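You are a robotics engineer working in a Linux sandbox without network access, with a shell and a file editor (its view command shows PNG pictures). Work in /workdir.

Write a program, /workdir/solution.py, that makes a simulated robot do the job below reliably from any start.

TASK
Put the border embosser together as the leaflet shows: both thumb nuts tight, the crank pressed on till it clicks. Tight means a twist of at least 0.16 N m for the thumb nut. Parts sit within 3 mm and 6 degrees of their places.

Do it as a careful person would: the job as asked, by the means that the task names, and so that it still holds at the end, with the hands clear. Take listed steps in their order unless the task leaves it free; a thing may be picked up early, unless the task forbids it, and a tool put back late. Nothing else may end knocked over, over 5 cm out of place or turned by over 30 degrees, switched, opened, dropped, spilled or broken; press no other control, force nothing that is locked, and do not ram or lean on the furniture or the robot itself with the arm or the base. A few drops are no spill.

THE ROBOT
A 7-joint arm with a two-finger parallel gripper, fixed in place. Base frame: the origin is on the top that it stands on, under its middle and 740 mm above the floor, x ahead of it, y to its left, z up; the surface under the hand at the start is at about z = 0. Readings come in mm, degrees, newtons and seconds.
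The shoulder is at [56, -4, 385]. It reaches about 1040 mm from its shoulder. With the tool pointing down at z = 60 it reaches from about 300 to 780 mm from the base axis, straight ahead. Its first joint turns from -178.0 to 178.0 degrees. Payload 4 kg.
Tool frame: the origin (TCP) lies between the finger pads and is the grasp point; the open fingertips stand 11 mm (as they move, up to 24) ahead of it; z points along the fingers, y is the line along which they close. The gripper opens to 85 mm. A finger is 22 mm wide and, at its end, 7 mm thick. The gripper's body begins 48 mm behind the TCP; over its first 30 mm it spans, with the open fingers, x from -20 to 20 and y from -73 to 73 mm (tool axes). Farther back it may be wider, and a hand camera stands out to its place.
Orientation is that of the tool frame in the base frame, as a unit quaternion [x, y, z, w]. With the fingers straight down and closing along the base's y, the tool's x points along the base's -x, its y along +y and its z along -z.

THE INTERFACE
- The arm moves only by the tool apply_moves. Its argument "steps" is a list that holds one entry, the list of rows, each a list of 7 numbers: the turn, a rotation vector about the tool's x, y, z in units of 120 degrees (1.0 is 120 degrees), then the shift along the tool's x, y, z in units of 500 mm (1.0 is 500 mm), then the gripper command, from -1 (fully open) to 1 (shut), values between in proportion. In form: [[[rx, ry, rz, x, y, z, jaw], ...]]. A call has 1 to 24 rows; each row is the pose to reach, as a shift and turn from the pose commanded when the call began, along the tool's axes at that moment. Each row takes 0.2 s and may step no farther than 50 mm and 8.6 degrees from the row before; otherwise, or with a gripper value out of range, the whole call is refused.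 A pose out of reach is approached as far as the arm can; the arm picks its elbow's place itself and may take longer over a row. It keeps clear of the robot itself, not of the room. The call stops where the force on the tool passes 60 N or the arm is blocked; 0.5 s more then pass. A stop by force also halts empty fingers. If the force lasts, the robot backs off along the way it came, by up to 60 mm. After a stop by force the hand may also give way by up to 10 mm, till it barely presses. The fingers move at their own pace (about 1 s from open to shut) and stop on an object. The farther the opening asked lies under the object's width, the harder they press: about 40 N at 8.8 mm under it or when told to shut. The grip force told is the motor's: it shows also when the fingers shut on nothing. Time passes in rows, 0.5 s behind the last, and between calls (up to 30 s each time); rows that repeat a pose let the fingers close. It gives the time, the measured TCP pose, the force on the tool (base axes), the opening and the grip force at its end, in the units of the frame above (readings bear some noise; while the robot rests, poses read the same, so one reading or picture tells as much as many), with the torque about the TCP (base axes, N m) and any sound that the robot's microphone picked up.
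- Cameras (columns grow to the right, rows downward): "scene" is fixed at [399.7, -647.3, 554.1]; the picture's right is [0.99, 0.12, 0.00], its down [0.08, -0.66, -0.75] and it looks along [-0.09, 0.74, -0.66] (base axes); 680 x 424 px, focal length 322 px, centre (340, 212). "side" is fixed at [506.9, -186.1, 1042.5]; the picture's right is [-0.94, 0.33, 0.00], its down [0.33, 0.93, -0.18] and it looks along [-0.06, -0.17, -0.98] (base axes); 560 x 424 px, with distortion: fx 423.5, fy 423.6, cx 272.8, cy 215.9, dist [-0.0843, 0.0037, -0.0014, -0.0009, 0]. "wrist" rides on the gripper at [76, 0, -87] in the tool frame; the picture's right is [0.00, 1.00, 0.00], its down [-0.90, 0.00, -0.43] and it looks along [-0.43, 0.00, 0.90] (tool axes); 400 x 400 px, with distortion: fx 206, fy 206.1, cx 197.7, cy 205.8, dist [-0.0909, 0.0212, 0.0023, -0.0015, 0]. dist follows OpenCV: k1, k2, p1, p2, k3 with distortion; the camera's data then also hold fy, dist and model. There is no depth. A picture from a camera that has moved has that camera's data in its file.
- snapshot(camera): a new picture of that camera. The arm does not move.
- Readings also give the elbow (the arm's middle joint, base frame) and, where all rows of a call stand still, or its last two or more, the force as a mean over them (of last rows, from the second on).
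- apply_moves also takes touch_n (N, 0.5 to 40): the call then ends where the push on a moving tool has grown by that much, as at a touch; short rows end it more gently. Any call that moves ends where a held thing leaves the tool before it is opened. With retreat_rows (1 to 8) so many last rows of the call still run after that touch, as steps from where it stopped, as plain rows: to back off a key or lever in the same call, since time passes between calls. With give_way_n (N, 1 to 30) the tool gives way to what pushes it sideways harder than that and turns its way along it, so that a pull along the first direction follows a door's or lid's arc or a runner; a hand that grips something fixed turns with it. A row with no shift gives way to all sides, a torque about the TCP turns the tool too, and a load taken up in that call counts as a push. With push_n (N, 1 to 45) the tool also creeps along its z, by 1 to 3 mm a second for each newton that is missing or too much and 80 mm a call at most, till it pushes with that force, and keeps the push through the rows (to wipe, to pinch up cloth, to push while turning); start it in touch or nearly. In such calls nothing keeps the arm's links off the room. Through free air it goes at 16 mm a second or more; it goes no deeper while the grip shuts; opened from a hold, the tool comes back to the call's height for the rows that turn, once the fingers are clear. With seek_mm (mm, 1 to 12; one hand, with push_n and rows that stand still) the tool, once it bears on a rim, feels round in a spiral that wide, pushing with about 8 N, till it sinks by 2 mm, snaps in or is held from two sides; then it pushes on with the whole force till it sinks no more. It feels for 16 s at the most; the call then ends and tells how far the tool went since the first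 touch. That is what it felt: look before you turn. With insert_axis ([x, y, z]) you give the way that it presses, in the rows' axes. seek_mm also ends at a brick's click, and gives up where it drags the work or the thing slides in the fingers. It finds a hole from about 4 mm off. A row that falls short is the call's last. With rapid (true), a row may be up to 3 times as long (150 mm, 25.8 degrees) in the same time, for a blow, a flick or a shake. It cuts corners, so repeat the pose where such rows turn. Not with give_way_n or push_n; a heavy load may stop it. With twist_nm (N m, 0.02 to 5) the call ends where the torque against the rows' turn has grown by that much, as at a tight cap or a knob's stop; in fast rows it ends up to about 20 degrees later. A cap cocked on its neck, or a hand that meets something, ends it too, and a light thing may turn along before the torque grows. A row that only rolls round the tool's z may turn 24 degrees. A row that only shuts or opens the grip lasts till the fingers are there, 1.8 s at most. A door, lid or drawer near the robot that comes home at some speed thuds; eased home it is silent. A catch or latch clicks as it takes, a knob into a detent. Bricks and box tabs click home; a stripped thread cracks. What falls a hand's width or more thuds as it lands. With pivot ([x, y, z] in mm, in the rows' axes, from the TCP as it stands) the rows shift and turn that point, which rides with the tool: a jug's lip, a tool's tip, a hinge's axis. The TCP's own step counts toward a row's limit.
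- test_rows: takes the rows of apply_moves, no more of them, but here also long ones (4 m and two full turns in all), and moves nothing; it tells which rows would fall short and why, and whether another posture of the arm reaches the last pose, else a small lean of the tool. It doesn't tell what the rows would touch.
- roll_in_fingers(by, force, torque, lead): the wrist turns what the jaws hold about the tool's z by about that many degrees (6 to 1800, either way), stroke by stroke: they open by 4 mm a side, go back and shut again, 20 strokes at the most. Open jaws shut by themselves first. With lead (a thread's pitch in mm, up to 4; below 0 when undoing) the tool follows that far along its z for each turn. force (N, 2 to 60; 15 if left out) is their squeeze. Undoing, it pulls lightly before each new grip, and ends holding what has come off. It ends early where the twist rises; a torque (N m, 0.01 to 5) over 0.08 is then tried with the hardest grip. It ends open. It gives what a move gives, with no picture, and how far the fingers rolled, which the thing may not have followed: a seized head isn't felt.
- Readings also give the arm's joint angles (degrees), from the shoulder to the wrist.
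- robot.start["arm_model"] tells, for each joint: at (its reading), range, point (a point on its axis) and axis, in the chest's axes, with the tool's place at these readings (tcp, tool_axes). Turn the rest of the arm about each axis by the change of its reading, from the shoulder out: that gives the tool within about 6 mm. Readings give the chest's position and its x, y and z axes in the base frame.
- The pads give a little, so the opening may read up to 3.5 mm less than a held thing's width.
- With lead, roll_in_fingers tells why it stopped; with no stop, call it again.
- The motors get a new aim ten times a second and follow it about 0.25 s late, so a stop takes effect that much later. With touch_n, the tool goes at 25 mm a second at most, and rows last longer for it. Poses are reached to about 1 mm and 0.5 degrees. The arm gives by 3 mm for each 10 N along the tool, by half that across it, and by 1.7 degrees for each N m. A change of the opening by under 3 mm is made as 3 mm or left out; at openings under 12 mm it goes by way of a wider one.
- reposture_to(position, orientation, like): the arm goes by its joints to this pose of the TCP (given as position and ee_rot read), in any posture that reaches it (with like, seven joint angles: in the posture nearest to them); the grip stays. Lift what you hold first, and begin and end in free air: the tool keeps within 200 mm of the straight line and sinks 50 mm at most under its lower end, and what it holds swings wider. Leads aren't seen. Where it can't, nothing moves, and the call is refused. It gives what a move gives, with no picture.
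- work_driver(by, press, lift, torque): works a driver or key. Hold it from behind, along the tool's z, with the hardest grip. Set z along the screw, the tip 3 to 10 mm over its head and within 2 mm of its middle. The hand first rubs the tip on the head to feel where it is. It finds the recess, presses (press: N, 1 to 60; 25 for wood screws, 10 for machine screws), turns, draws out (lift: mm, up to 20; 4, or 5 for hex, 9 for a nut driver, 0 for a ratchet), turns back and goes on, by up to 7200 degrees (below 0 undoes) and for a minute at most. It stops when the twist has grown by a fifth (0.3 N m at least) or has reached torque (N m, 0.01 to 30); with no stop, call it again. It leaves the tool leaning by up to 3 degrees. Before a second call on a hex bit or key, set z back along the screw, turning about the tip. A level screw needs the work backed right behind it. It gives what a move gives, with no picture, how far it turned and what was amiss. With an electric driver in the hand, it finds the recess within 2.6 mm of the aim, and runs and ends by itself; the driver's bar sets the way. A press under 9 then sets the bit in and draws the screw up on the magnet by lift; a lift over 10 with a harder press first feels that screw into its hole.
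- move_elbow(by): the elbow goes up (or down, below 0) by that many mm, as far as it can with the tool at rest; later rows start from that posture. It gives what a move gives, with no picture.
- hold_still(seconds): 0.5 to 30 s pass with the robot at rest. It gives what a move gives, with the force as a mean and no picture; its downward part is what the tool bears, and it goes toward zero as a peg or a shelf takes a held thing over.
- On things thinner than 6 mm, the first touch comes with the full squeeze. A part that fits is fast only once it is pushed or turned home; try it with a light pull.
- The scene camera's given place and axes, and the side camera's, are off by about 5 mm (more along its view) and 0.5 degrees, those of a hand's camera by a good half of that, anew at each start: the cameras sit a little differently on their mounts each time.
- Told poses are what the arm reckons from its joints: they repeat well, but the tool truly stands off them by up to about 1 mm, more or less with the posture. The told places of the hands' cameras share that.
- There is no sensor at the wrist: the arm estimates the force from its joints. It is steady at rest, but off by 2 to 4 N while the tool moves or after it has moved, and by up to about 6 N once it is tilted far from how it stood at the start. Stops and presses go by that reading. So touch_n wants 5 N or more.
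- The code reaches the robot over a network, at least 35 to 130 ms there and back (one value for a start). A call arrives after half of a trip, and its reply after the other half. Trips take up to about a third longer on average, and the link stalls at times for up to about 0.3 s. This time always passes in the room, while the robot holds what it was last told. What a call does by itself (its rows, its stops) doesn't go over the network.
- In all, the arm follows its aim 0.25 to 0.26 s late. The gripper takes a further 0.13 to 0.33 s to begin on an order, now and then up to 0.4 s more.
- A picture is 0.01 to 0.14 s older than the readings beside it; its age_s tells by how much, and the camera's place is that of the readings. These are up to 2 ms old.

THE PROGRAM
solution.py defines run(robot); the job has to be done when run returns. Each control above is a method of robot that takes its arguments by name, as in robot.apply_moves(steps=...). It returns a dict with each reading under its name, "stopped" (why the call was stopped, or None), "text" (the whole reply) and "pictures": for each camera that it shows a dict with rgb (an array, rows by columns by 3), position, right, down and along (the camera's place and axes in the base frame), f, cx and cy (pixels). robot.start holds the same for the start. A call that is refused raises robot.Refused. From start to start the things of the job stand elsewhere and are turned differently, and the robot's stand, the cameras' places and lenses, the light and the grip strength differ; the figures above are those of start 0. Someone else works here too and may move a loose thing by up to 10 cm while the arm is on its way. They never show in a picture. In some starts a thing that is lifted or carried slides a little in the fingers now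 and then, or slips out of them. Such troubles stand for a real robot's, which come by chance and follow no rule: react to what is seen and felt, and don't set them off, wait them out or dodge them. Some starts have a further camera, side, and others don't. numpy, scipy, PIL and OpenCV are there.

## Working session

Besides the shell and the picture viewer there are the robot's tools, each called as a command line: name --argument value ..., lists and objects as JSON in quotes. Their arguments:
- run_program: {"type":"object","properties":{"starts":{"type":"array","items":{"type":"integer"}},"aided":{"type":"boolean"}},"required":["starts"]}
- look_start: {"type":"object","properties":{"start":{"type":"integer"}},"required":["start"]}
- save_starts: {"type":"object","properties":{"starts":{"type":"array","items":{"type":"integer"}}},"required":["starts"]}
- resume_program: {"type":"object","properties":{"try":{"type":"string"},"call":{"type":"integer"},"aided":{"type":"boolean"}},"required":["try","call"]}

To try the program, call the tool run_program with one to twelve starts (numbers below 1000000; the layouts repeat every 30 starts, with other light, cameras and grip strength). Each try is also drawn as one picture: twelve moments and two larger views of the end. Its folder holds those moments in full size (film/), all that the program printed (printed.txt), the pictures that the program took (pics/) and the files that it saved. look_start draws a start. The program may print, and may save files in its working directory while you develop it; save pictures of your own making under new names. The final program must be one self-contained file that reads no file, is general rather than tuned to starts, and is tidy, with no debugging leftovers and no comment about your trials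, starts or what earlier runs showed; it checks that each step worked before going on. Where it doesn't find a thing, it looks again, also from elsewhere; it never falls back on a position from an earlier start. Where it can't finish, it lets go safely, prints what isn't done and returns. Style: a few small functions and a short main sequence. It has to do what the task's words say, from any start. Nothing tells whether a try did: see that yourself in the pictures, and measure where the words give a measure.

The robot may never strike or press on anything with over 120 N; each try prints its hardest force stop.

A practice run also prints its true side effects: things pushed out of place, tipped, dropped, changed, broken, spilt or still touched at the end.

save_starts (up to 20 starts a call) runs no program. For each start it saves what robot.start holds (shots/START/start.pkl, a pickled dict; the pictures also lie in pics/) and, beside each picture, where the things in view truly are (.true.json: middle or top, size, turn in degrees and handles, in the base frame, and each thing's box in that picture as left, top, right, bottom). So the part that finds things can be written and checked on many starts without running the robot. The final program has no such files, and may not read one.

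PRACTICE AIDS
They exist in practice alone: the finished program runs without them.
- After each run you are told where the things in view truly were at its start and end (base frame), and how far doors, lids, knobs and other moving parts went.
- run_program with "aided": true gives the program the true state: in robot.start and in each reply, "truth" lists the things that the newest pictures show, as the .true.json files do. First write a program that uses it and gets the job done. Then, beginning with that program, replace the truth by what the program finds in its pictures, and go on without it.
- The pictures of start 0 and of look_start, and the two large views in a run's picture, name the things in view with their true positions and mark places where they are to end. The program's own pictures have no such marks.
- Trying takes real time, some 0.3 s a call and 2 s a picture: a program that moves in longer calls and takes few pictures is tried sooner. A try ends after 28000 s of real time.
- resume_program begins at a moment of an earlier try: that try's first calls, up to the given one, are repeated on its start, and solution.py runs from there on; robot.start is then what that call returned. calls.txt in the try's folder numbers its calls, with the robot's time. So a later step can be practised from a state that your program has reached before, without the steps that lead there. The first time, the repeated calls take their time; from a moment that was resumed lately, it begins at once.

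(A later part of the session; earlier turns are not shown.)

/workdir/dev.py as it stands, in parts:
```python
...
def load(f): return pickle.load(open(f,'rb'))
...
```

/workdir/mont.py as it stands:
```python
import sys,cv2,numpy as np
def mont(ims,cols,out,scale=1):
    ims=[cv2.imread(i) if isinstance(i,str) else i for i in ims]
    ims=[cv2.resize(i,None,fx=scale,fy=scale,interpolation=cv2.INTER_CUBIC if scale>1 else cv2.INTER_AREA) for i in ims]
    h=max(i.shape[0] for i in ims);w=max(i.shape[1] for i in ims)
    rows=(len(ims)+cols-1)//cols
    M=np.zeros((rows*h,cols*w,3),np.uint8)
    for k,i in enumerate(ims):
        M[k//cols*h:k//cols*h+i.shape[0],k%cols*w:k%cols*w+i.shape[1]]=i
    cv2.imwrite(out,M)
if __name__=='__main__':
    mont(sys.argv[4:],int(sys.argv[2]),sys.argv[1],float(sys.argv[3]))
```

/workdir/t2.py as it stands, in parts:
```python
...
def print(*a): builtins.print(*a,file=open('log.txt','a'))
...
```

```bash
cd /workdir && cat src/a_head.py src/b_shape.py src/c_parts.py
```

```text
"""Assembles the border embosser as its leaflet shows.

Parts are found by fitting their shapes to the edges in the wrist camera's pictures. A part that
lies askew or cannot be taken from straight above is first stood upright at a free place.
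Lengths are in mm, angles in degrees, poses are 4 x 4 matrices.
"""
import itertools

import cv2
import numpy as np
from scipy.optimize import least_squares
from scipy.spatial.transform import Rotation

UP = np.array([0.0, 0.0, 1.0])
PAINTS = ["mat", "wood", "teal", "red", "bronze", "brass", "dark", "pale", "steel"]


class Failed(Exception):
    """A step did not work."""


# ---------------------------------------------------------------- poses

def pose(place=(0, 0, 0), turn=(0, 0, 0)):
    """Pose from a place and a rotation vector or matrix."""
    out = np.eye(4)
    turn = np.asarray(turn, float)
    out[:3, :3] = turn if turn.ndim == 2 else cv2.Rodrigues(np.radians(turn))[0]
    out[:3, 3] = place
    return out


def shift(x=0, y=0, z=0):
    return pose((x, y, z))


def spin(x=0, y=0, z=0):
    return pose(turn=(x, y, z))


def inverse(frame):
    return pose(-frame[:3, :3].T @ frame[:3, 3], frame[:3, :3].T)


def apply(frame, points):
    return np.asarray(points, float) @ frame[:3, :3].T + frame[:3, 3]


def turn_of(frame):
    return Rotation.from_matrix(frame[:3, :3]).as_rotvec(degrees=True)


def unit(vector):
    return vector / (np.linalg.norm(vector, axis=-1, keepdims=True) + 1e-12)


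def wrap(angle):
    return (angle + 180) % 360 - 180


def heading(vector):
    return np.degrees(np.arctan2(vector[1], vector[0]))


def tilt_of(frame):
    return np.degrees(np.arccos(np.clip(frame[2, 2], -1, 1)))


def distance(a, b):
    return np.linalg.norm(a[:3, 3] - b[:3, 3])


def axes(y, z):
    """Rotation matrix with this z axis and its y axis as near as can be to the given one."""
    z = unit(np.asarray(z, float))
    x = unit(np.cross(y, z))
    return np.column_stack([x, np.cross(z, x), z])


def downward(place, yaw):
    """Tool pose with the fingers straight down and the wrist camera looking toward yaw."""
    return pose(place, (0, 0, yaw)) @ spin(y=180)


# ---------------------------------------------------------------- shapes

def steps(low, high, gap, least=2):
    """Middles of equal pieces, each about gap long."""
    count = int(max(least, round((high - low) / gap)))
    return low + (np.arange(count) + 0.5) * (high - low) / count


def ring(x, radius, z, gap):
    """Points and tangents of a level circle."""
    angle = steps(0, 2 * np.pi, gap / radius, 10)
    cos, sin, length = np.cos(angle), np.sin(angle), 2 * np.pi * radius / len(angle)
    return np.c_[x + radius * cos, radius * sin, z + 0 * cos, -sin * length, cos * length, 0 * cos]


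def segment(a, b, gap):
    span = np.subtract(b, a, dtype=float)
    share = steps(0, 1, gap / np.linalg.norm(span), 1)[:, None]
    return np.c_[a + share * span, np.tile(span / len(share), (len(share), 1))]


class Box:
    def __init__(self, x, y, width, depth, bottom, top, paint=None):
        self.low = np.array([x - width / 2, y - depth / 2, bottom], float)
        self.high = np.array([x + width / 2, y + depth / 2, top], float)
        self.paint, self.profile = paint, []

    def edges(self, gap):
        corners = sorted(set(itertools.product(*zip(self.low, self.high))))
        return np.vstack([segment(a, b, gap) for a, b in itertools.combinations(corners, 2)
                          if sum(u != v for u, v in zip(a, b)) == 1])

    def patches(self, gap):
        """Points on the surface, with outward normals as long as their patch is large."""
        out = []
        for axis, (side, end) in itertools.product(range(3), ((-1, self.low), (1, self.high))):
            ranges = [[end[k]] if k == axis else steps(self.low[k], self.high[k], gap, 1) for k in range(3)]
            points = np.array(list(itertools.product(*ranges)))
            area = np.delete(self.high - self.low, axis).prod() / len(points)
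            out.append(np.c_[points, np.tile(np.eye(3)[axis] * side * area, (len(points), 1))])
        return np.vstack(out)

    def hides(self, points, rays, skin):
        a, b = (self.low + skin - points) / rays, (self.high - skin - points) / rays
        return np.maximum(np.minimum(a, b).max(1), 0) < np.maximum(a, b).min(1)


class Round:
    """A turned piece on an upright axis at x, given by the (radius, height) corners of its flank."""

    def __init__(self, profile, paint=None, x=0.0):
        self.profile, self.paint, self.x = profile, paint, x

    def edges(self, gap):
        return np.vstack([ring(self.x, *corner, gap) for corner in (self.profile[0], self.profile[-1])])

    def patches(self, gap):
        corners = [(0, self.profile[0][1]), *self.profile, (0, self.profile[-1][1])]
        out = []
        for a, b in zip(corners, corners[1:]):
            for r, z, dr, dz in segment(a, b, gap):
                circle = ring(self.x, r, z, gap)
                length = np.linalg.norm(circle[:, 3:], axis=1)
                out.append(np.c_[circle[:, :3], circle[:, 4] * dz, -circle[:, 3] * dz, -dr * length])
        return np.vstack(out)

    def hides(self, points, rays, skin):
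        off, flat = points[:, :2] - (self.x, 0), (rays[:, :2] ** 2).sum(1)
        mid = -(off * rays[:, :2]).sum(1) / flat
        hidden = False
        for (r0, bottom), (r1, top) in zip(self.profile, self.profile[1:]):
            half = np.sqrt(np.maximum(mid ** 2 - ((off ** 2).sum(1) - (min(r0, r1) - skin) ** 2) / flat, 0))
            a, b = (bottom + skin - points[:, 2]) / rays[:, 2], (top - skin - points[:, 2]) / rays[:, 2]
            enter = np.maximum(np.maximum(mid - half, np.minimum(a, b)), 0)
            hidden = hidden | (enter < np.minimum(mid + half, np.maximum(a, b)))
        return hidden


def cylinder(radius, bottom, top, paint=None, x=0.0):
    return Round([(radius, bottom), (radius, top)], paint, x)


class Shape:
    """A solid of boxes and turned pieces, with round holes (x, radius, height) and flat marks on it."""

    def __init__(self, pieces, holes=(), marks=(), gap=2.5):
        self.pieces = pieces
        self.edges = np.vstack([each.edges(gap) for each in (*pieces, *marks)] + [ring(*h, gap) for h in holes])
        self.flanks = np.vstack([np.zeros((0, 6))] + [segment((each.x, *a), (each.x, *b), gap) for each in pieces
                                                      for a, b in zip(each.profile, each.profile[1:])])
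        patches = [each.patches(1.8 * gap) for each in pieces]
        self.points = np.vstack([each.edges(gap)[:, :3] for each in pieces] + [each[:, :3] for each in patches])
        self.middle = (self.points.min(0) + self.points.max(0)) / 2
        self.radius = np.linalg.norm(self.points - self.middle, axis=1).max()
        self.patches = np.vstack([np.c_[each, np.full(len(each), PAINTS.index(piece.paint) if piece.paint else -1)]
                                  for piece, each in zip(pieces, patches)])
        for x, radius, z in holes:
            off = self.patches[:, :3] - (x, 0, z)
            self.patches[(np.hypot(off[:, 0], off[:, 1]) < radius) & (abs(off[:, 2]) < 0.1), 6] = -1
        self.patches = self.patches[self.patches[:, 6] >= 0]

    def hides(self, points, eye):
        """Whether the solid stands between each point and the eye (all in its own axes)."""
        rays = eye - points + 1e-9
        return np.any([piece.hides(points, rays, 0.1) for piece in self.pieces], axis=0)

    def outline(self, eye):
        """Points and tangents of the edges and contours that show from the eye."""
        x, r, z, _, dr, dz = self.flanks.T
        cos = (r - dr / dz * (z - eye[2])) / (np.hypot(eye[0] - x, eye[1]) + 1e-6)
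        lines = [self.edges]
        for side in (1, -1):
            angle = np.arctan2(eye[1], eye[0] - x) + side * np.arccos(np.clip(cos, -1, 1))
            c, s = np.cos(angle), np.sin(angle)
            lines.append(np.c_[x + r * c, r * s, z, dr * c, dr * s, dz][abs(cos) < 1])
        lines = np.vstack(lines)
        return lines[~self.hides(lines[:, :3], eye)]

    def faces(self, eye, up):
        """Points, seen areas and paints of the patches that show; steel is pale only where it faces up."""
        points, normals, paints = self.patches[:, :3], self.patches[:, 3:6], self.patches[:, 6].astype(int)
        area = (normals * unit(eye - points)).sum(1)
        keep = (area > 0) & ((paints != PAINTS.index("steel")) | (unit(normals) @ up > 0.8))
        keep[keep] = ~self.hides(points[keep], eye)
        return points[keep], area[keep], paints[keep]


# ---------------------------------------------------------------- the kit



BUSH_SHAPE = Shape([cylinder(7, 0, 7, "bronze"), cylinder(11, 7, 17, "bronze")], [(0, 4.3, 0), (0, 4.3, 17)], gap=2)
NUT_SHAPE = Shape([cylinder(14, 0, 14, "dark")], [(0, 4.2, 0), (0, 4.2, 14)], gap=2)
BRASS_SHAPE = Shape([cylinder(3.8, 0, 16, "steel"), cylinder(15, 16, 51, "brass"), cylinder(3.8, 51, 86, "steel")])
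RUBBER_SHAPE = Shape([cylinder(3.8, 0, 16, "steel"), cylinder(15, 16, 51, "dark"), cylinder(3.8, 51, 68, "steel")])
GUIDE_SHAPE = Shape([Box(0, 0, 20, 12, 0, 52, "pale")])
SLEEVE_SHAPE = Shape([cylinder(9, 0, 46.4, "steel")], [(0, 4.5, 0), (0, 4.5, 46.4)], gap=2)
PLATE_SHAPE = Shape([Box(0, 0, 152, 30, 0, 8, "teal")],
                    [(x * s, r, z) for x, r in ((15.3, 7.3), (62, 4.5)) for s in (1, -1) for z in (0, 8)], gap=3)
CRANK_SHAPE = Shape([cylinder(10, 0, 17, "steel"), Box(28.5, 0, 39, 12, 11, 17, "steel"),
                     Round([(5, 17), (7, 22), (7, 40), (4.5, 46)], "red", x=41)], [(0, 4.2, 0)])
BASE_SHAPE = Shape([Box(0, 0, 164, 92, 0, 16, "teal"), Box(50, -32, 48, 16, 15.7, 16.05, "red"),
                    cylinder(4, 16, 84, x=62), cylinder(4, 16, 84, x=-62)], [(15.3, 7.6, 16), (-15.3, 7.6, 16)],
                   [Box(0, y, 21.4, 13.4, 16, 16) for y in (29, -29)], gap=4)
BOARD_SHAPE = Shape([Box(0, -50, 700, 300, -8, 0, "mat")], gap=15)
BLOCKS_SHAPE = Shape([Box(x, 35, 30, 30, 0, 17) for x in (150, -150)] + [Box(21, -163, 8, 18, 0, 11)]
                     + [Box(x, -102, 8, 38, 0, 10) for x in (38, -38)], [(150, 4.5, 17), (-150, 4.5, 17)])
```

```bash
cd /workdir && cat src/d_view.py src/e_arm.py; cat dev.py; cat build.sh; cat t2.py
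```

```text
# ---------------------------------------------------------------- pictures

class Camera:
    """What is learnt about a camera: its pose from the TCP and the gains that even out its colours."""

    def __init__(self, picture, origin):
        frame = self.frame(picture, origin)
        self.mount = shift(*apply(inverse(frame), picture["position"]))
        self.gains = np.ones(3)

    @staticmethod
    def frame(picture, origin):
        return pose(origin, np.column_stack([picture[key] for key in ("right", "down", "along")]))


class View:
    """One picture, with maps of how well each pixel fits an edge or a paint."""

    def __init__(self, picture, camera, tool=None, opening=None):
        self.picture, self.camera = picture, camera
        self.frame = camera.frame(picture, picture["position"] if tool is None else tool[:3, 3])
        self.image = cv2.GaussianBlur(picture["rgb"].astype(np.float32), (0, 0), 0.7)
        self.clear = np.zeros(self.image.shape[:2], np.uint8)
        self.clear[2:-2, 2:-2] = 1
        self.cached = None
        if tool is not None:
            for low, high in hand_boxes(opening)[[0, 1, 2, 4, 5, 6]]:
                self.cover(apply(tool, list(itertools.product(*zip(low, high)))))
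            self.clear[int(0.82 * len(self.clear)):] = 0
            for side in (1, -1):
                self.cover(apply(tool, list(itertools.product((-20, 20), (side * opening * 0.4, side * 110), (-35, -50)))))

    @property
    def pose(self):
        return self.frame @ self.camera.mount

    def project(self, points, mount=None):
        local = apply(inverse(self.frame @ (self.camera.mount if mount is None else mount)), points)
        x, y = np.moveaxis(np.clip(local[..., :2] / np.maximum(local[..., 2:], 1), -1.6, 1.6), -1, 0)
        k1, k2, p1, p2, k3 = self.picture.get("dist", np.zeros(5))
        r = x * x + y * y
        radial = 1 + r * (k1 + r * (k2 + r * k3))
        u = x * radial + 2 * p1 * x * y + p2 * (r + 2 * x * x)
        v = y * radial + 2 * p2 * x * y + p1 * (r + 2 * y * y)
        f = self.picture["f"]
        return np.stack([f * u + self.picture["cx"], self.picture.get("fy", f) * v + self.picture["cy"]], -1)

    def cover(self, points, mask=None):
        """Takes what lies within the hull of these points out of account."""
        hull = cv2.convexHull(np.round(self.project(points)).astype(np.int32))
        cv2.fillConvexPoly(self.clear if mask is None else mask, hull, 0)

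    def at(self, image, pixels):
        rows, columns = image.shape[:2]
        return image[np.clip(np.rint(pixels[..., 1]), 0, rows - 1).astype(int),
                     np.clip(np.rint(pixels[..., 0]), 0, columns - 1).astype(int)]

    def lines(self, shape, place):
        """Model points of the visible outline, their pixels, normals in the picture and lengths in mm."""
        lines = shape.outline(apply(inverse(place), self.pose[:3, 3]))
        pixels = self.project(apply(place, lines[:, :3]))
        along = self.project(apply(place, lines[:, :3] + 0.1 * lines[:, 3:])) - pixels
        scale = np.linalg.norm(apply(place, shape.middle) - self.pose[:3, 3]) / self.picture["f"]
        return lines[:, :3], pixels, unit(along[:, ::-1] * (-1, 1)), 10 * scale * np.linalg.norm(along, axis=1)

    def match(self, shape, place, span):
        """For each outline point, the picture's edge within span pixels of it, and a weight."""
        points, pixels, normals, _ = self.lines(shape, place)
        offsets = np.arange(-span - 1.5, span + 1.6, 0.25)
        grid = (pixels[:, None] + offsets[:, None] * normals[:, None]).astype(np.float32)
        colours = np.sqrt(np.maximum(cv2.remap(self.image, grid[..., 0], grid[..., 1], cv2.INTER_CUBIC), 0) + 10)
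        slope = np.linalg.norm(colours[:, 8:] - colours[:, :-8], axis=2)
        left, mid, right, offsets = slope[:, :-4], slope[:, 2:-2], slope[:, 4:], offsets[6:-6]
        peaks = (mid >= slope[:, 1:-3]) & (mid >= slope[:, 3:-1])
        worth = peaks * mid / (mid + 1.5) * np.exp(-0.5 * (offsets / span) ** 2)
        best = np.arange(len(points)), worth.argmax(1)
        fine = np.clip((left - right)[best] / ((left - 2 * mid + right)[best] - 1e-6) / 4, -0.25, 0.25)
        weight = peaks[best] * np.clip(mid[best] - 0.3, 0, 1) * self.at(self.clear, pixels)
        return points, pixels + (offsets[best[1]] + fine)[:, None] * normals, normals, weight


def refine(shape, views, place, spans=(3, 2, 1.5), stiffness=(0.02,) * 6, prior=None):
    """Moves a pose till the shape's outline lies on the pictures' edges.

    The stiffness ties each shift (base axes) and turn to the prior pose.
    """
    prior = place if prior is None else prior
    for span in spans:
        matches = [view.match(shape, place, span) for view in views]

        def misfit(change):
            moved = nudged(shape, place, change)
            off = np.r_[apply(moved, shape.middle) - apply(prior, shape.middle), turn_of(moved @ inverse(prior))]
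            return np.concatenate([((view.project(apply(moved, points)) - found) * normals).sum(1)
                                   for view, (points, found, normals, _) in zip(views, matches)] + [off * stiffness])
        place = nudged(shape, place, robust_step(misfit, 6, np.concatenate([m[3] for m in matches]), span / 4))
    return place


def nudged(shape, place, change):
    """The pose shifted, and turned about the shape's middle, in base axes."""
    middle = apply(place, shape.middle)
    return pose(middle + change[:3], change[3:]) @ shift(*-middle) @ place


def robust_step(misfit, count, weights, scale):
    """Gauss-Newton step that discounts outliers; misfits beyond the weights count in full."""
    start = misfit(np.zeros(count))
    slopes = np.column_stack([(misfit(row) - start) / 0.01 for row in np.eye(count) * 0.01])
    change, trust = np.zeros(count), np.ones(len(start))
    for _ in range(5):
        trust[:len(weights)] = weights / (1 + ((start + slopes @ change)[:len(weights)] / scale) ** 2)
        change = -np.linalg.solve(slopes.T @ (slopes * trust[:, None]) + 1e-3 * np.eye(count), slopes.T @ (start * trust))
    return change


def calibrate(camera, views, base):
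    """Finds the camera's mount together with the base's pose; the base stands level at its known height."""
    told = camera.mount
    for span in (8, 6, 4, 3, 2, 1.5):
        matches = [view.match(BASE_SHAPE, base, span) for view in views]

        def changed(change):
            return base @ pose((*change[:2], 0), (0, 0, change[2])), camera.mount @ pose(change[3:6], change[6:])

        def misfit(change):
            place, mount = changed(change)
            off = inverse(told) @ mount
            return np.concatenate([((view.project(apply(place, points), mount) - found) * normals).sum(1)
                                   for view, (points, found, normals, _) in zip(views, matches)]
                                  + [0.1 * off[:3, 3], turn_of(off)])
        base, camera.mount = changed(robust_step(misfit, 9, np.concatenate([m[3] for m in matches]), span / 4))
    return base


# ---------------------------------------------------------------- the arm

SHOULDER = np.array([60.0, 0.0, 385.0])
UPPER_ARM, FOREARM, WRIST = 421.0, 314.0, 309.0
OPEN = 85.0


def tip_depth(opening):
    """How far the fingertips stand ahead of the TCP."""
    return min(24.0, np.sqrt(57.15 ** 2 - (opening / 2 - 5.3) ** 2) - 32.4)


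def hand_boxes(opening):
    """Boxes round the fingers (the first eight), the gripper's body, the wrist and the cameras."""
    half, tip = opening / 2, tip_depth(opening)
    finger = [((-11, half, tip - 20), (11, half + 8, tip)),
              ((-12, half, tip - 40), (12, half + 15, tip - 20)),
              ((-16, half + 2, tip - 58), (16, half + 30, tip - 38)),
              ((-20, max(0, half - 14), -78), (20, max(half + 31, 58), tip - 56))]
    other = [((a[0], -b[1], a[2]), (b[0], -a[1], b[2])) for a, b in finger]
    body = [((-20, -45, -78), (20, 45, -48)), ((-40, -45, -140), (40, 45, -72)), ((-48, -48, -360), (48, 48, -125)),
            ((35, -16, -120), (100, 16, -80)), ((-65, -20, -125), (-35, 20, -85)), ((35, -52, -155), (80, 52, -112))]
    return np.array(finger + other + body, float)


def elbow_for(wrist):
    """The elbow's highest place for this place of the wrist."""
    span = wrist - SHOULDER
    length = np.linalg.norm(span)
    along = (UPPER_ARM ** 2 - FOREARM ** 2 + length ** 2) / (2 * length)
    rise = unit(UP - span * span[2] / length ** 2)
    return SHOULDER + span / length * along + rise * np.sqrt(max(UPPER_ARM ** 2 - along ** 2, 0))


def roll_of(tool):
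    """How far the tool is rolled from the middle of the last joint's range."""
    out = unit((apply(tool, (0, 0, -WRIST)) - SHOULDER) * (1, 1, 0))
    middle = axes(np.cross(out, UP), tool[:3, 2])
    return -heading(middle.T @ tool[:3, 0])


def reachable(tool):
    wrist = apply(tool, (0, 0, -WRIST))
    bend = unit(wrist - elbow_for(wrist)) @ tool[:3, 2]
    return (262 < np.linalg.norm(wrist - SHOULDER) < 715 and np.linalg.norm((wrist - SHOULDER)[:2]) > 200
            and bend > -0.3 and abs(roll_of(tool)) < 140)


def between(start, goal, step=45.0, turn=8.0):
    """Poses on the straight way; the roll never passes through the last joint's end."""
    roll = roll_of(goal) - roll_of(start)
    swing = turn_of(inverse(start) @ goal @ spin(z=roll))
    count = int(np.ceil(max(1, distance(start, goal) / step, np.linalg.norm(swing - (0, 0, roll)) * 1.05 / turn)))
    return [pose(start[:3, 3] * (1 - share) + goal[:3, 3] * share,
                 (start @ spin(*swing * share) @ spin(z=-roll * share))[:3, :3])
            for share in np.arange(1, count + 1) / count]


class Arm:
    """Moves the robot to poses in its base frame and keeps its last readings."""

    def __init__(self, robot):
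        self.robot = robot
        self.model = robot.start["arm_model"]
        self.jaws = OPEN
        self.read(robot.start)

    def read(self, reply):
        self.reply = reply
        self.pose = pose(reply["position"], Rotation.from_quat(reply["ee_rot"]).as_matrix())
        self.joints = np.array(reply["joint angles"])
        self.opening = reply["opening"]
        return reply

    def steps(self, poses):
        back = inverse(self.pose)
        grip = float(np.clip(1 - 2 * self.jaws / OPEN, -1, 1))
        return [[[*map(float, turn_of(back @ each) / 120), *map(float, (back @ each)[:3, 3] / 500), grip]
                 for each in poses]]

    def follow(self, poses, **options):
        """Goes through the poses; tells whether nothing stopped it."""
        for first in range(0, len(poses), 24):
            self.read(self.robot.apply_moves(steps=self.steps(poses[first:first + 24]), **options))
            if self.reply["stopped"] or "out of reach" in self.reply["text"]:
                return False
        return True

    def move(self, goal, step=45.0, **options):
        return self.follow(between(self.pose, goal, step), **options)

    def rise(self, height, step=45.0):
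        return self.move(shift(z=height) @ self.pose, step)

    def grip(self, opening):
        self.jaws = opening
        self.follow([self.pose])

    def tool_at(self, joints):
        out = shift(*self.robot.start["chest position"])
        for angle, zero, point, axis in zip(joints, *(self.model[key] for key in ("at", "point", "axis"))):
            turn = spin(*np.multiply(axis, angle - zero))
            out = out @ shift(*(point - apply(turn, point))) @ turn
        return out @ pose(self.model["tcp"], np.transpose(self.model["tool_axes"]))

    def posture_for(self, tool):
        """Joint angles for this pose with the elbow up and the wrist unflipped."""
        def misfit(joints):
            off = inverse(tool) @ self.tool_at(joints)
            return np.r_[off[:3, 3], 5 * turn_of(off), 0.1 * joints[2], 0.06 * joints[4]]
        guess = [heading(apply(tool, (0, 0, -WRIST)) - SHOULDER), 45, 0, 100, 0, 35, roll_of(tool)]
        limits = np.transpose(self.model["range"])
        return least_squares(misfit, np.clip(guess, limits[0] + 1, limits[1] - 1), bounds=limits, xtol=1e-4).x

    def repose(self, tool, joints):
        quaternion = Rotation.from_matrix(tool[:3, :3]).as_quat()
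        self.read(self.robot.reposture_to(position=tool[:3, 3].tolist(), orientation=quaternion.tolist(),
                                          like=joints.tolist()))


import pickle,glob,os,time,sys
from mont import mont
for _f in sorted(glob.glob('/workdir/src/[a-w]_*.py')): exec(compile(open(_f).read(),_f,'exec'))
np.set_printoptions(precision=2,suppress=True,linewidth=200)
def load(f): return pickle.load(open(f,'rb'))
def mkview(f,cam):
    d=load(f); return View(d['pic'],cam,d['pose'],d['opening'])
def setup(run):
    T=load(run+'/all.tru'); pl=[t for t in T if t['name']=='bridge plate'][0]
    base=pose([*pl['centre'][:2],8],[0,0,pl['yaw']])@shift(y=102)
    d=load(run+'/cal1.pkl'); cam=Camera(d['pic'],d['pose'][:3,3])
    base=calibrate(cam,[mkview(f'{run}/cal{k}.pkl',cam) for k in range(3)],base)
    return T,cam,base
def crop(view,shape,place,size=250,half=None,text='',extra=()):
    _,q,_,_=view.lines(shape,place); c=(q.min(0)+q.max(0))/2; h=half or max(np.ptp(q,axis=0).max()*.7,12); sc=size/2/h
    im=cv2.warpAffine(view.picture['rgb'][...,::-1],np.array([[sc,0,-sc*(c[0]-h)],[0,sc,-sc*(c[1]-h)]]),(size,size),flags=cv2.INTER_CUBIC)
    for u,ok in zip((q-c+h)*sc,view.at(view.clear,q)): cv2.circle(im,tuple(np.round(u).astype(int)),1,(0,255,0) if ok else (0,0,255),-1)
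    for i,l in enumerate(text.split('\n')): cv2.putText(im,l,(2,12+13*i),0,.42,(0,255,255))
    return im
RUNS=sorted(glob.glob('/workdir/runs/00[89]_*'))
#!/bin/bash
cat "$@" > solution.py
import pickle,time,builtins
def print(*a): builtins.print(*a,file=open('log.txt','a'))
def run(robot):
    a=Arm(robot); t0=time.time()
    def log(tag):
        r=a.reply; print(tag,'t',r['time_s'],'pos',r['position'],'J',np.round(a.joints).astype(int),'F',r['wrist_force'],r['stopped'],[l for l in r['text'].split('\n') if 'reach' in l])
    truth={}
    def snap(name):
        p0=a.pose; a.read(robot.hold_still(seconds=0.5)); print('   settle',(a.pose-p0)[:3,3].round(1))
        r=robot.snapshot(camera='wrist')
        for t in r['truth']: truth[t['name'],tuple(t['centre'])]=t
        pickle.dump(dict(pic=r['pictures']['wrist'],pose=a.pose,opening=a.opening,truth=r['truth']),open(name+'.pkl','wb'))
    def goto(T,tag,z=0):
        q=a.posture_for(T)
        top=max(z,a.pose[2,3],T[2,3]); up=shift(z=top-a.pose[2,3])@a.pose; over=shift(z=top-T[2,3])@T
        path=(between(a.pose,up) if top>a.pose[2,3]+1 else [])+between(up,over)+(between(over,T) if top>T[2,3]+1 else [])
        keep=path[len(path)%1::1]
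        try: r=robot.test_rows(steps=a.steps(path[:24])); txt=r['text']
        except Exception as e: txt='EXC '+str(e); r={}
        if tag=='hi0' or 'every row' not in txt: print('TEST',tag,{k:v for k,v in r.items() if k not in('truth','pictures')})
        drift=abs(a.joints-a.posture_for(a.pose)).max()
        if drift>50 or 'every row' not in txt:
            a.move(up); t=a.reply['time_s']; q0=a.joints; a.repose(over,a.posture_for(over)); print('  repose',round(drift),round(a.reply['time_s']-t,1),abs(q0-a.joints).max().round(),(a.joints-a.posture_for(over)).round()); a.move(T)
        else: a.follow(path)
        log(tag); 
    def lean(T):
        out=unit((T[:3,3]-SHOULDER)*(1,1,0)); ax=np.cross(out,UP)
        for l in (0,8,-8,16,-16,24,-24,32,40):
            U=pose(T[:3,3],(spin(*ax*l)@T)[:3,:3])
            if reachable(U) and reachable(shift(z=80)@U): return U
    for t in robot.start['truth']: truth[t['name'],tuple(t['centre'])]=t
    pl=[t for t in truth.values() if t['name']=='bridge plate'][0]
    B=pose([*pl['centre'][:2],0],[0,0,pl['yaw']])@shift(y=52)
    a.rise(310-a.pose[2,3])
    yaws=sorted([pl['yaw']+90,pl['yaw']-90],key=lambda y:max(abs(roll_of(downward(apply(B,(x,0,300)),y))) for x in(-200,200)))
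    yaw=yaws[0]; sg=1 if yaw>pl['yaw'] else -1
    xs=sorted((-210,0,210),key=lambda x:np.linalg.norm(apply(B,(x,0,300))-a.pose[:3,3]))[0]
    for k,x in enumerate((-210,0,210) if xs<=0 else (210,0,-210)):
        T=lean(downward(apply(B,(x,50 if sg>0 else 0,310)),yaw))
        if T is None: print('unreach',k); continue
        goto(T,f'hi{k}'); snap(f'hi{k}')
    az=heading(apply(B,(0,30,0))-SHOULDER)
    for k,(ro,pit) in enumerate(((-100,0),(0,12),(100,0))):
        T=downward(apply(B,(0,25,125)),az+180+ro)@spin(y=pit); goto(T,f'cal{k}'); snap(f'cal{k}')
    for k,(x,y) in enumerate(((220,50),(220,-70),(-220,-70),(-220,50))):
        T=lean(downward(apply(B,(x,y,150)),yaw))
        if T is None: print('unreach',k); continue
        goto(T,f'lo{k}'); snap(f'lo{k}')
    parts=[t for t in truth.values() if t['name'].split()[-1] in('bush','nut','roller','guide','sleeve','crank')]
    seen=set(); n=0
    for t in parts:
        odd=t['tilt'] or t['foot_top_z'][0]<5
        if not odd and t['name'] in seen: continue
        if not odd: seen.add(t['name'])
        c=np.array(t['centre']); loc=apply(inverse(B),c)
        near=[o['foot_top_z'][1] for o in truth.values() if 'board' not in o['name'] and 'leaflet' not in o['name'] and np.linalg.norm((o['centre']-c)[:2])<(170 if 'base' in o['name'] else 110)]
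        z=max(max(near)+25,c[2]+45); az=heading(c-SHOULDER); y=az+180
        if loc[1]>90: y=pl['yaw']+90 if abs(wrap(pl['yaw']+90-az-180))<125 else y; z=max(z,120)
        for j,s in enumerate((-45,45)):
            T=downward([c[0],c[1],z],y)@shift(x=(-20 if loc[1]<90 else 35),y=s); T=lean(T)
            if T is None: print('unreach',t); continue
            goto(T,f'near{n}_{j}',130 if j==0 else 0); snap(f'near{n}_{j}')
        pickle.dump(t,open(f'near{n}.tru','wb')); n+=1
    pickle.dump(list(truth.values()),open('all.tru','wb'))
    print('real',time.time()-t0)
```

View /workdir/start0/pics/000_scene.png

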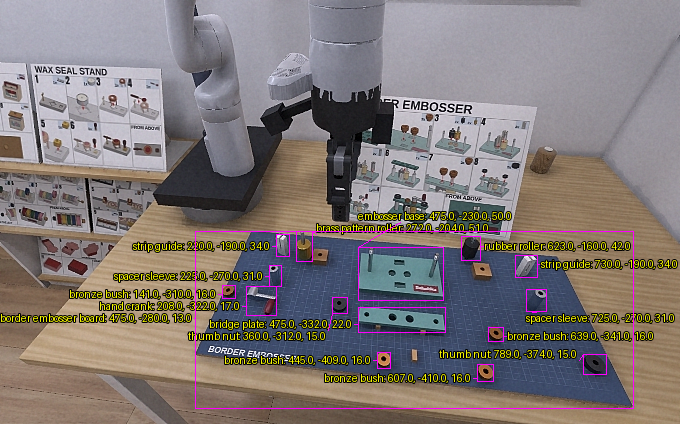

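```bash
cd /workdir && python3 -c "
import json
T=json.load(open('shots/0/pics/'+sorted(__import__('os').listdir('shots/0/pics'))[2]))
print(sorted(__import__('os').listdir('shots/0/pics')))
for t in (T if isinstance(T,list) else [T]): print(t)
"; cat d1.py; cat tab.py; cat mont.py pv.py; ls runs runs/009_start2
```

```text
['000_scene.json', '000_scene.png', '000_scene.true.json', '000_side.json', '000_side.png', '000_side.true.json', '000_wrist.json', '000_wrist.png', '000_wrist.true.json']
{'time_s': 0.0, 'things': [{'name': 'bronze bush', 'centre': [141.0, -310.0, 16.0], 'size': [22.0, 22.0, 17.0], 'yaw': -147.0, 'tilt': 0, 'foot_top_z': [8.0, 25.0], 'box': [222, 285, 235, 298]}, {'name': 'bronze bush', 'centre': [607.0, -410.0, 16.0], 'size': [22.0, 22.0, 17.0], 'yaw': -167.0, 'tilt': 0, 'foot_top_z': [8.0, 25.0], 'box': [477, 364, 493, 381]}, {'name': 'bronze bush', 'centre': [445.0, -409.0, 16.0], 'size': [22.0, 22.0, 17.0], 'yaw': -147.0, 'tilt': 0, 'foot_top_z': [8.0, 25.0], 'box': [377, 352, 390, 368]}, {'name': 'bronze bush', 'centre': [639.0, -341.0, 16.0], 'size': [22.0, 22.0, 17.0], 'yaw': -96.0, 'tilt': 0, 'foot_top_z': [8.0, 25.0], 'box': [488, 327, 503, 341]}, {'name': 'brass pattern roller', 'centre': [272.0, -204.0, 51.0], 'size': [30.0, 30.0, 86.0], 'yaw': -15.0, 'tilt': 0, 'foot_top_z': [8.0, 94.0], 'box': [296, 231, 312, 261]}, {'name': 'rubber roller', 'centre': [623.0, -160.0, 42.0], 'size': [30.0, 30.0, 68.0], 'yaw': 50.0, 'tilt': 0, 'foot_top_z': [8.0, 76.0], 'box': [461, 236, 480, 260]}, {'name': 'strip guide', 'centre': [220.0, -190.0, 34.0], 'size': [20.0, 12.0, 52.0], 'yaw': -20.0, 'tilt': 0, 'foot_top_z': [8.0, 60.0], 'box': [276, 234, 289, 256]}, {'name': 'spacer sleeve', 'centre': [225.0, -270.0, 31.0], 'size': [18.0, 18.0, 46.0], 'yaw':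 0.0, 'tilt': 0, 'foot_top_z': [8.0, 55.0], 'box': [269, 265, 281, 286]}, {'name': 'strip guide', 'centre': [730.0, -190.0, 34.0], 'size': [20.0, 12.0, 52.0], 'yaw': 20.0, 'tilt': 0, 'foot_top_z': [8.0, 60.0], 'box': [515, 255, 537, 277]}, {'name': 'spacer sleeve', 'centre': [725.0, -270.0, 31.0], 'size': [18.0, 18.0, 46.0], 'yaw': 0.0, 'tilt': 0, 'foot_top_z': [8.0, 55.0], 'box': [526, 289, 546, 311]}, {'name': 'bridge plate', 'centre': [475.0, -332.0, 22.0], 'size': [152.0, 30.0, 8.0], 'yaw': 0.0, 'tilt': 0, 'foot_top_z': [18.0, 26.0], 'box': [358, 307, 445, 332]}, {'name': 'thumb nut', 'centre': [360.0, -312.0, 15.0], 'size': [28.0, 28.0, 14.0], 'yaw': 50.0, 'tilt': 0, 'foot_top_z': [8.0, 22.0], 'box': [332, 297, 347, 313]}, {'name': 'thumb nut', 'centre': [789.0, -374.0, 15.0], 'size': [28.0, 28.0, 14.0], 'yaw': 32.0, 'tilt': 0, 'foot_top_z': [8.0, 22.0], 'box': [583, 354, 606, 374]}, {'name': 'hand crank', 'centre': [208.0, -322.0, 17.0], 'size': [58.0, 20.0, 46.0], 'yaw': -3.0, 'tilt': 90, 'foot_top_z': [5.0, 29.0], 'box': [246, 286, 276, 315]}, {'name': 'embosser base', 'centre': [475.0, -230.0, 50.0], 'size': [164.0, 92.0, 84.0], 'yaw': 0.0, 'tilt': 0, 'foot_top_z': [8.0, 92.0], 'box': [358, 247, 443, 300]}, {'name': 'border embosser board', 'centre': [475.0, -280.0, 13.0], 'size': [700.0, 300.0, 25.0], 'yaw': 0.0, 'tilt': 0, 'foot_top_z': [0.0, 25.0], 'box': [195, 231, 633, 408]}]}
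from dev import *
SH={'bush':BUSH_SHAPE,'nut':NUT_SHAPE,'brass':BRASS_SHAPE,'rubber':RUBBER_SHAPE,'guide':GUIDE_SHAPE,'sleeve':SLEEVE_SHAPE}
O=[]
for run in RUNS:
    T,cam,base=setup(run); print(run[-8:],base[:3,3],round(heading(base[:3,0]),2),cam.mount[:3,3],turn_of(cam.mount))
    for f in sorted(glob.glob(run+'/near*.tru')):
        t=load(f); k=[s for s in SH if s in t['name']]
        if not k or t['tilt']: continue
        sh=SH[k[0]]; V=[mkview(f[:-4]+f'_{j}.pkl',cam) for j in (0,1)]
        P0=pose(t['centre'],[0,0,t['yaw']])@shift(*-sh.middle); P=refine(sh,V,P0)
        print('   ',k[0],apply(P,sh.middle)-t['centre'],round(tilt_of(P),1),end=';')
        if run==RUNS[0] or run==RUNS[3]: O+=[crop(v,sh,P) for v in V]
    print()
    if run in RUNS[:2]:
        for n in ('cal0','lo0','lo1','lo3'): O.append(crop(mkview(f'{run}/{n}.pkl',cam),BLOCKS_SHAPE,base,half=None))
mont(O,8,'v/a.png')
import json,glob,pickle,sys
for s in range(30):
    T={}
    for f in glob.glob(f'shots/{s}/pics/*.true.json'):
        for t in json.load(open(f))['things']:
            T[(t['name'],tuple(t['centre']))]=t
    st=pickle.load(open(f'shots/{s}/start.pkl','rb'))
    print('==',s,st['position'],st['ee_rot'],list(st['pictures']),st['pictures']['scene']['position'],st['pictures']['scene']['f'],st['pictures']['scene']['rgb'].shape, st['pictures']['wrist']['f'], st['chest position'])
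    o=''
    for k in sorted(T):
        t=T[k]
        o+=f" | {t['name'].split()[-1] if 'roller' not in t['name'] else t['name'].split()[0]} {t['centre'][0]:.0f},{t['centre'][1]:.0f},{t['centre'][2]:.0f} y{t['yaw']:.0f}"+(f" t{t['tilt']}" if t['tilt'] else '')
    print(o)
import sys,cv2,numpy as np
def mont(ims,cols,out,scale=1):
    ims=[cv2.imread(i) if isinstance(i,str) else i for i in ims]
    ims=[cv2.resize(i,None,fx=scale,fy=scale,interpolation=cv2.INTER_CUBIC if scale>1 else cv2.INTER_AREA) for i in ims]
    h=max(i.shape[0] for i in ims);w=max(i.shape[1] for i in ims)
    rows=(len(ims)+cols-1)//cols
    M=np.zeros((rows*h,cols*w,3),np.uint8)
    for k,i in enumerate(ims):
        M[k//cols*h:k//cols*h+i.shape[0],k%cols*w:k%cols*w+i.shape[1]]=i
    cv2.imwrite(out,M)
if __name__=='__main__':
    mont(sys.argv[4:],int(sys.argv[2]),sys.argv[1],float(sys.argv[3]))
import pickle,sys,cv2
from mont import mont
mont([pickle.load(open(f,'rb'))['pic']['rgb'][...,::-1].copy() for f in sys.argv[4:]],int(sys.argv[2]),sys.argv[1],float(sys.argv[3]))
runs:
002_start1
004_start1
005_start1
006_start0
007_start10
007_start17
008_start10
008_start17
009_start11
009_start12
009_start13
009_start15
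009_start2
009_start21
009_start6
009_start9

runs/009_start2:
all.tru
cal0.pkl
cal1.pkl
cal2.pkl
calls.txt
film
film.png
hi0.pkl
hi1.pkl
hi2.pkl
lo0.pkl
lo1.pkl
lo2.pkl
lo3.pkl
log.txt
near0.tru
near0_0.pkl
near0_1.pkl
near1.tru
near1_0.pkl
near1_1.pkl
near2.tru
near2_0.pkl
near2_1.pkl
near3.tru
near3_0.pkl
near3_1.pkl
near4.tru
near4_0.pkl
near4_1.pkl
near5.tru
near5_0.pkl
near5_1.pkl
near6.tru
near6_0.pkl
near6_1.pkl
pics
printed.txt
solution.py
```

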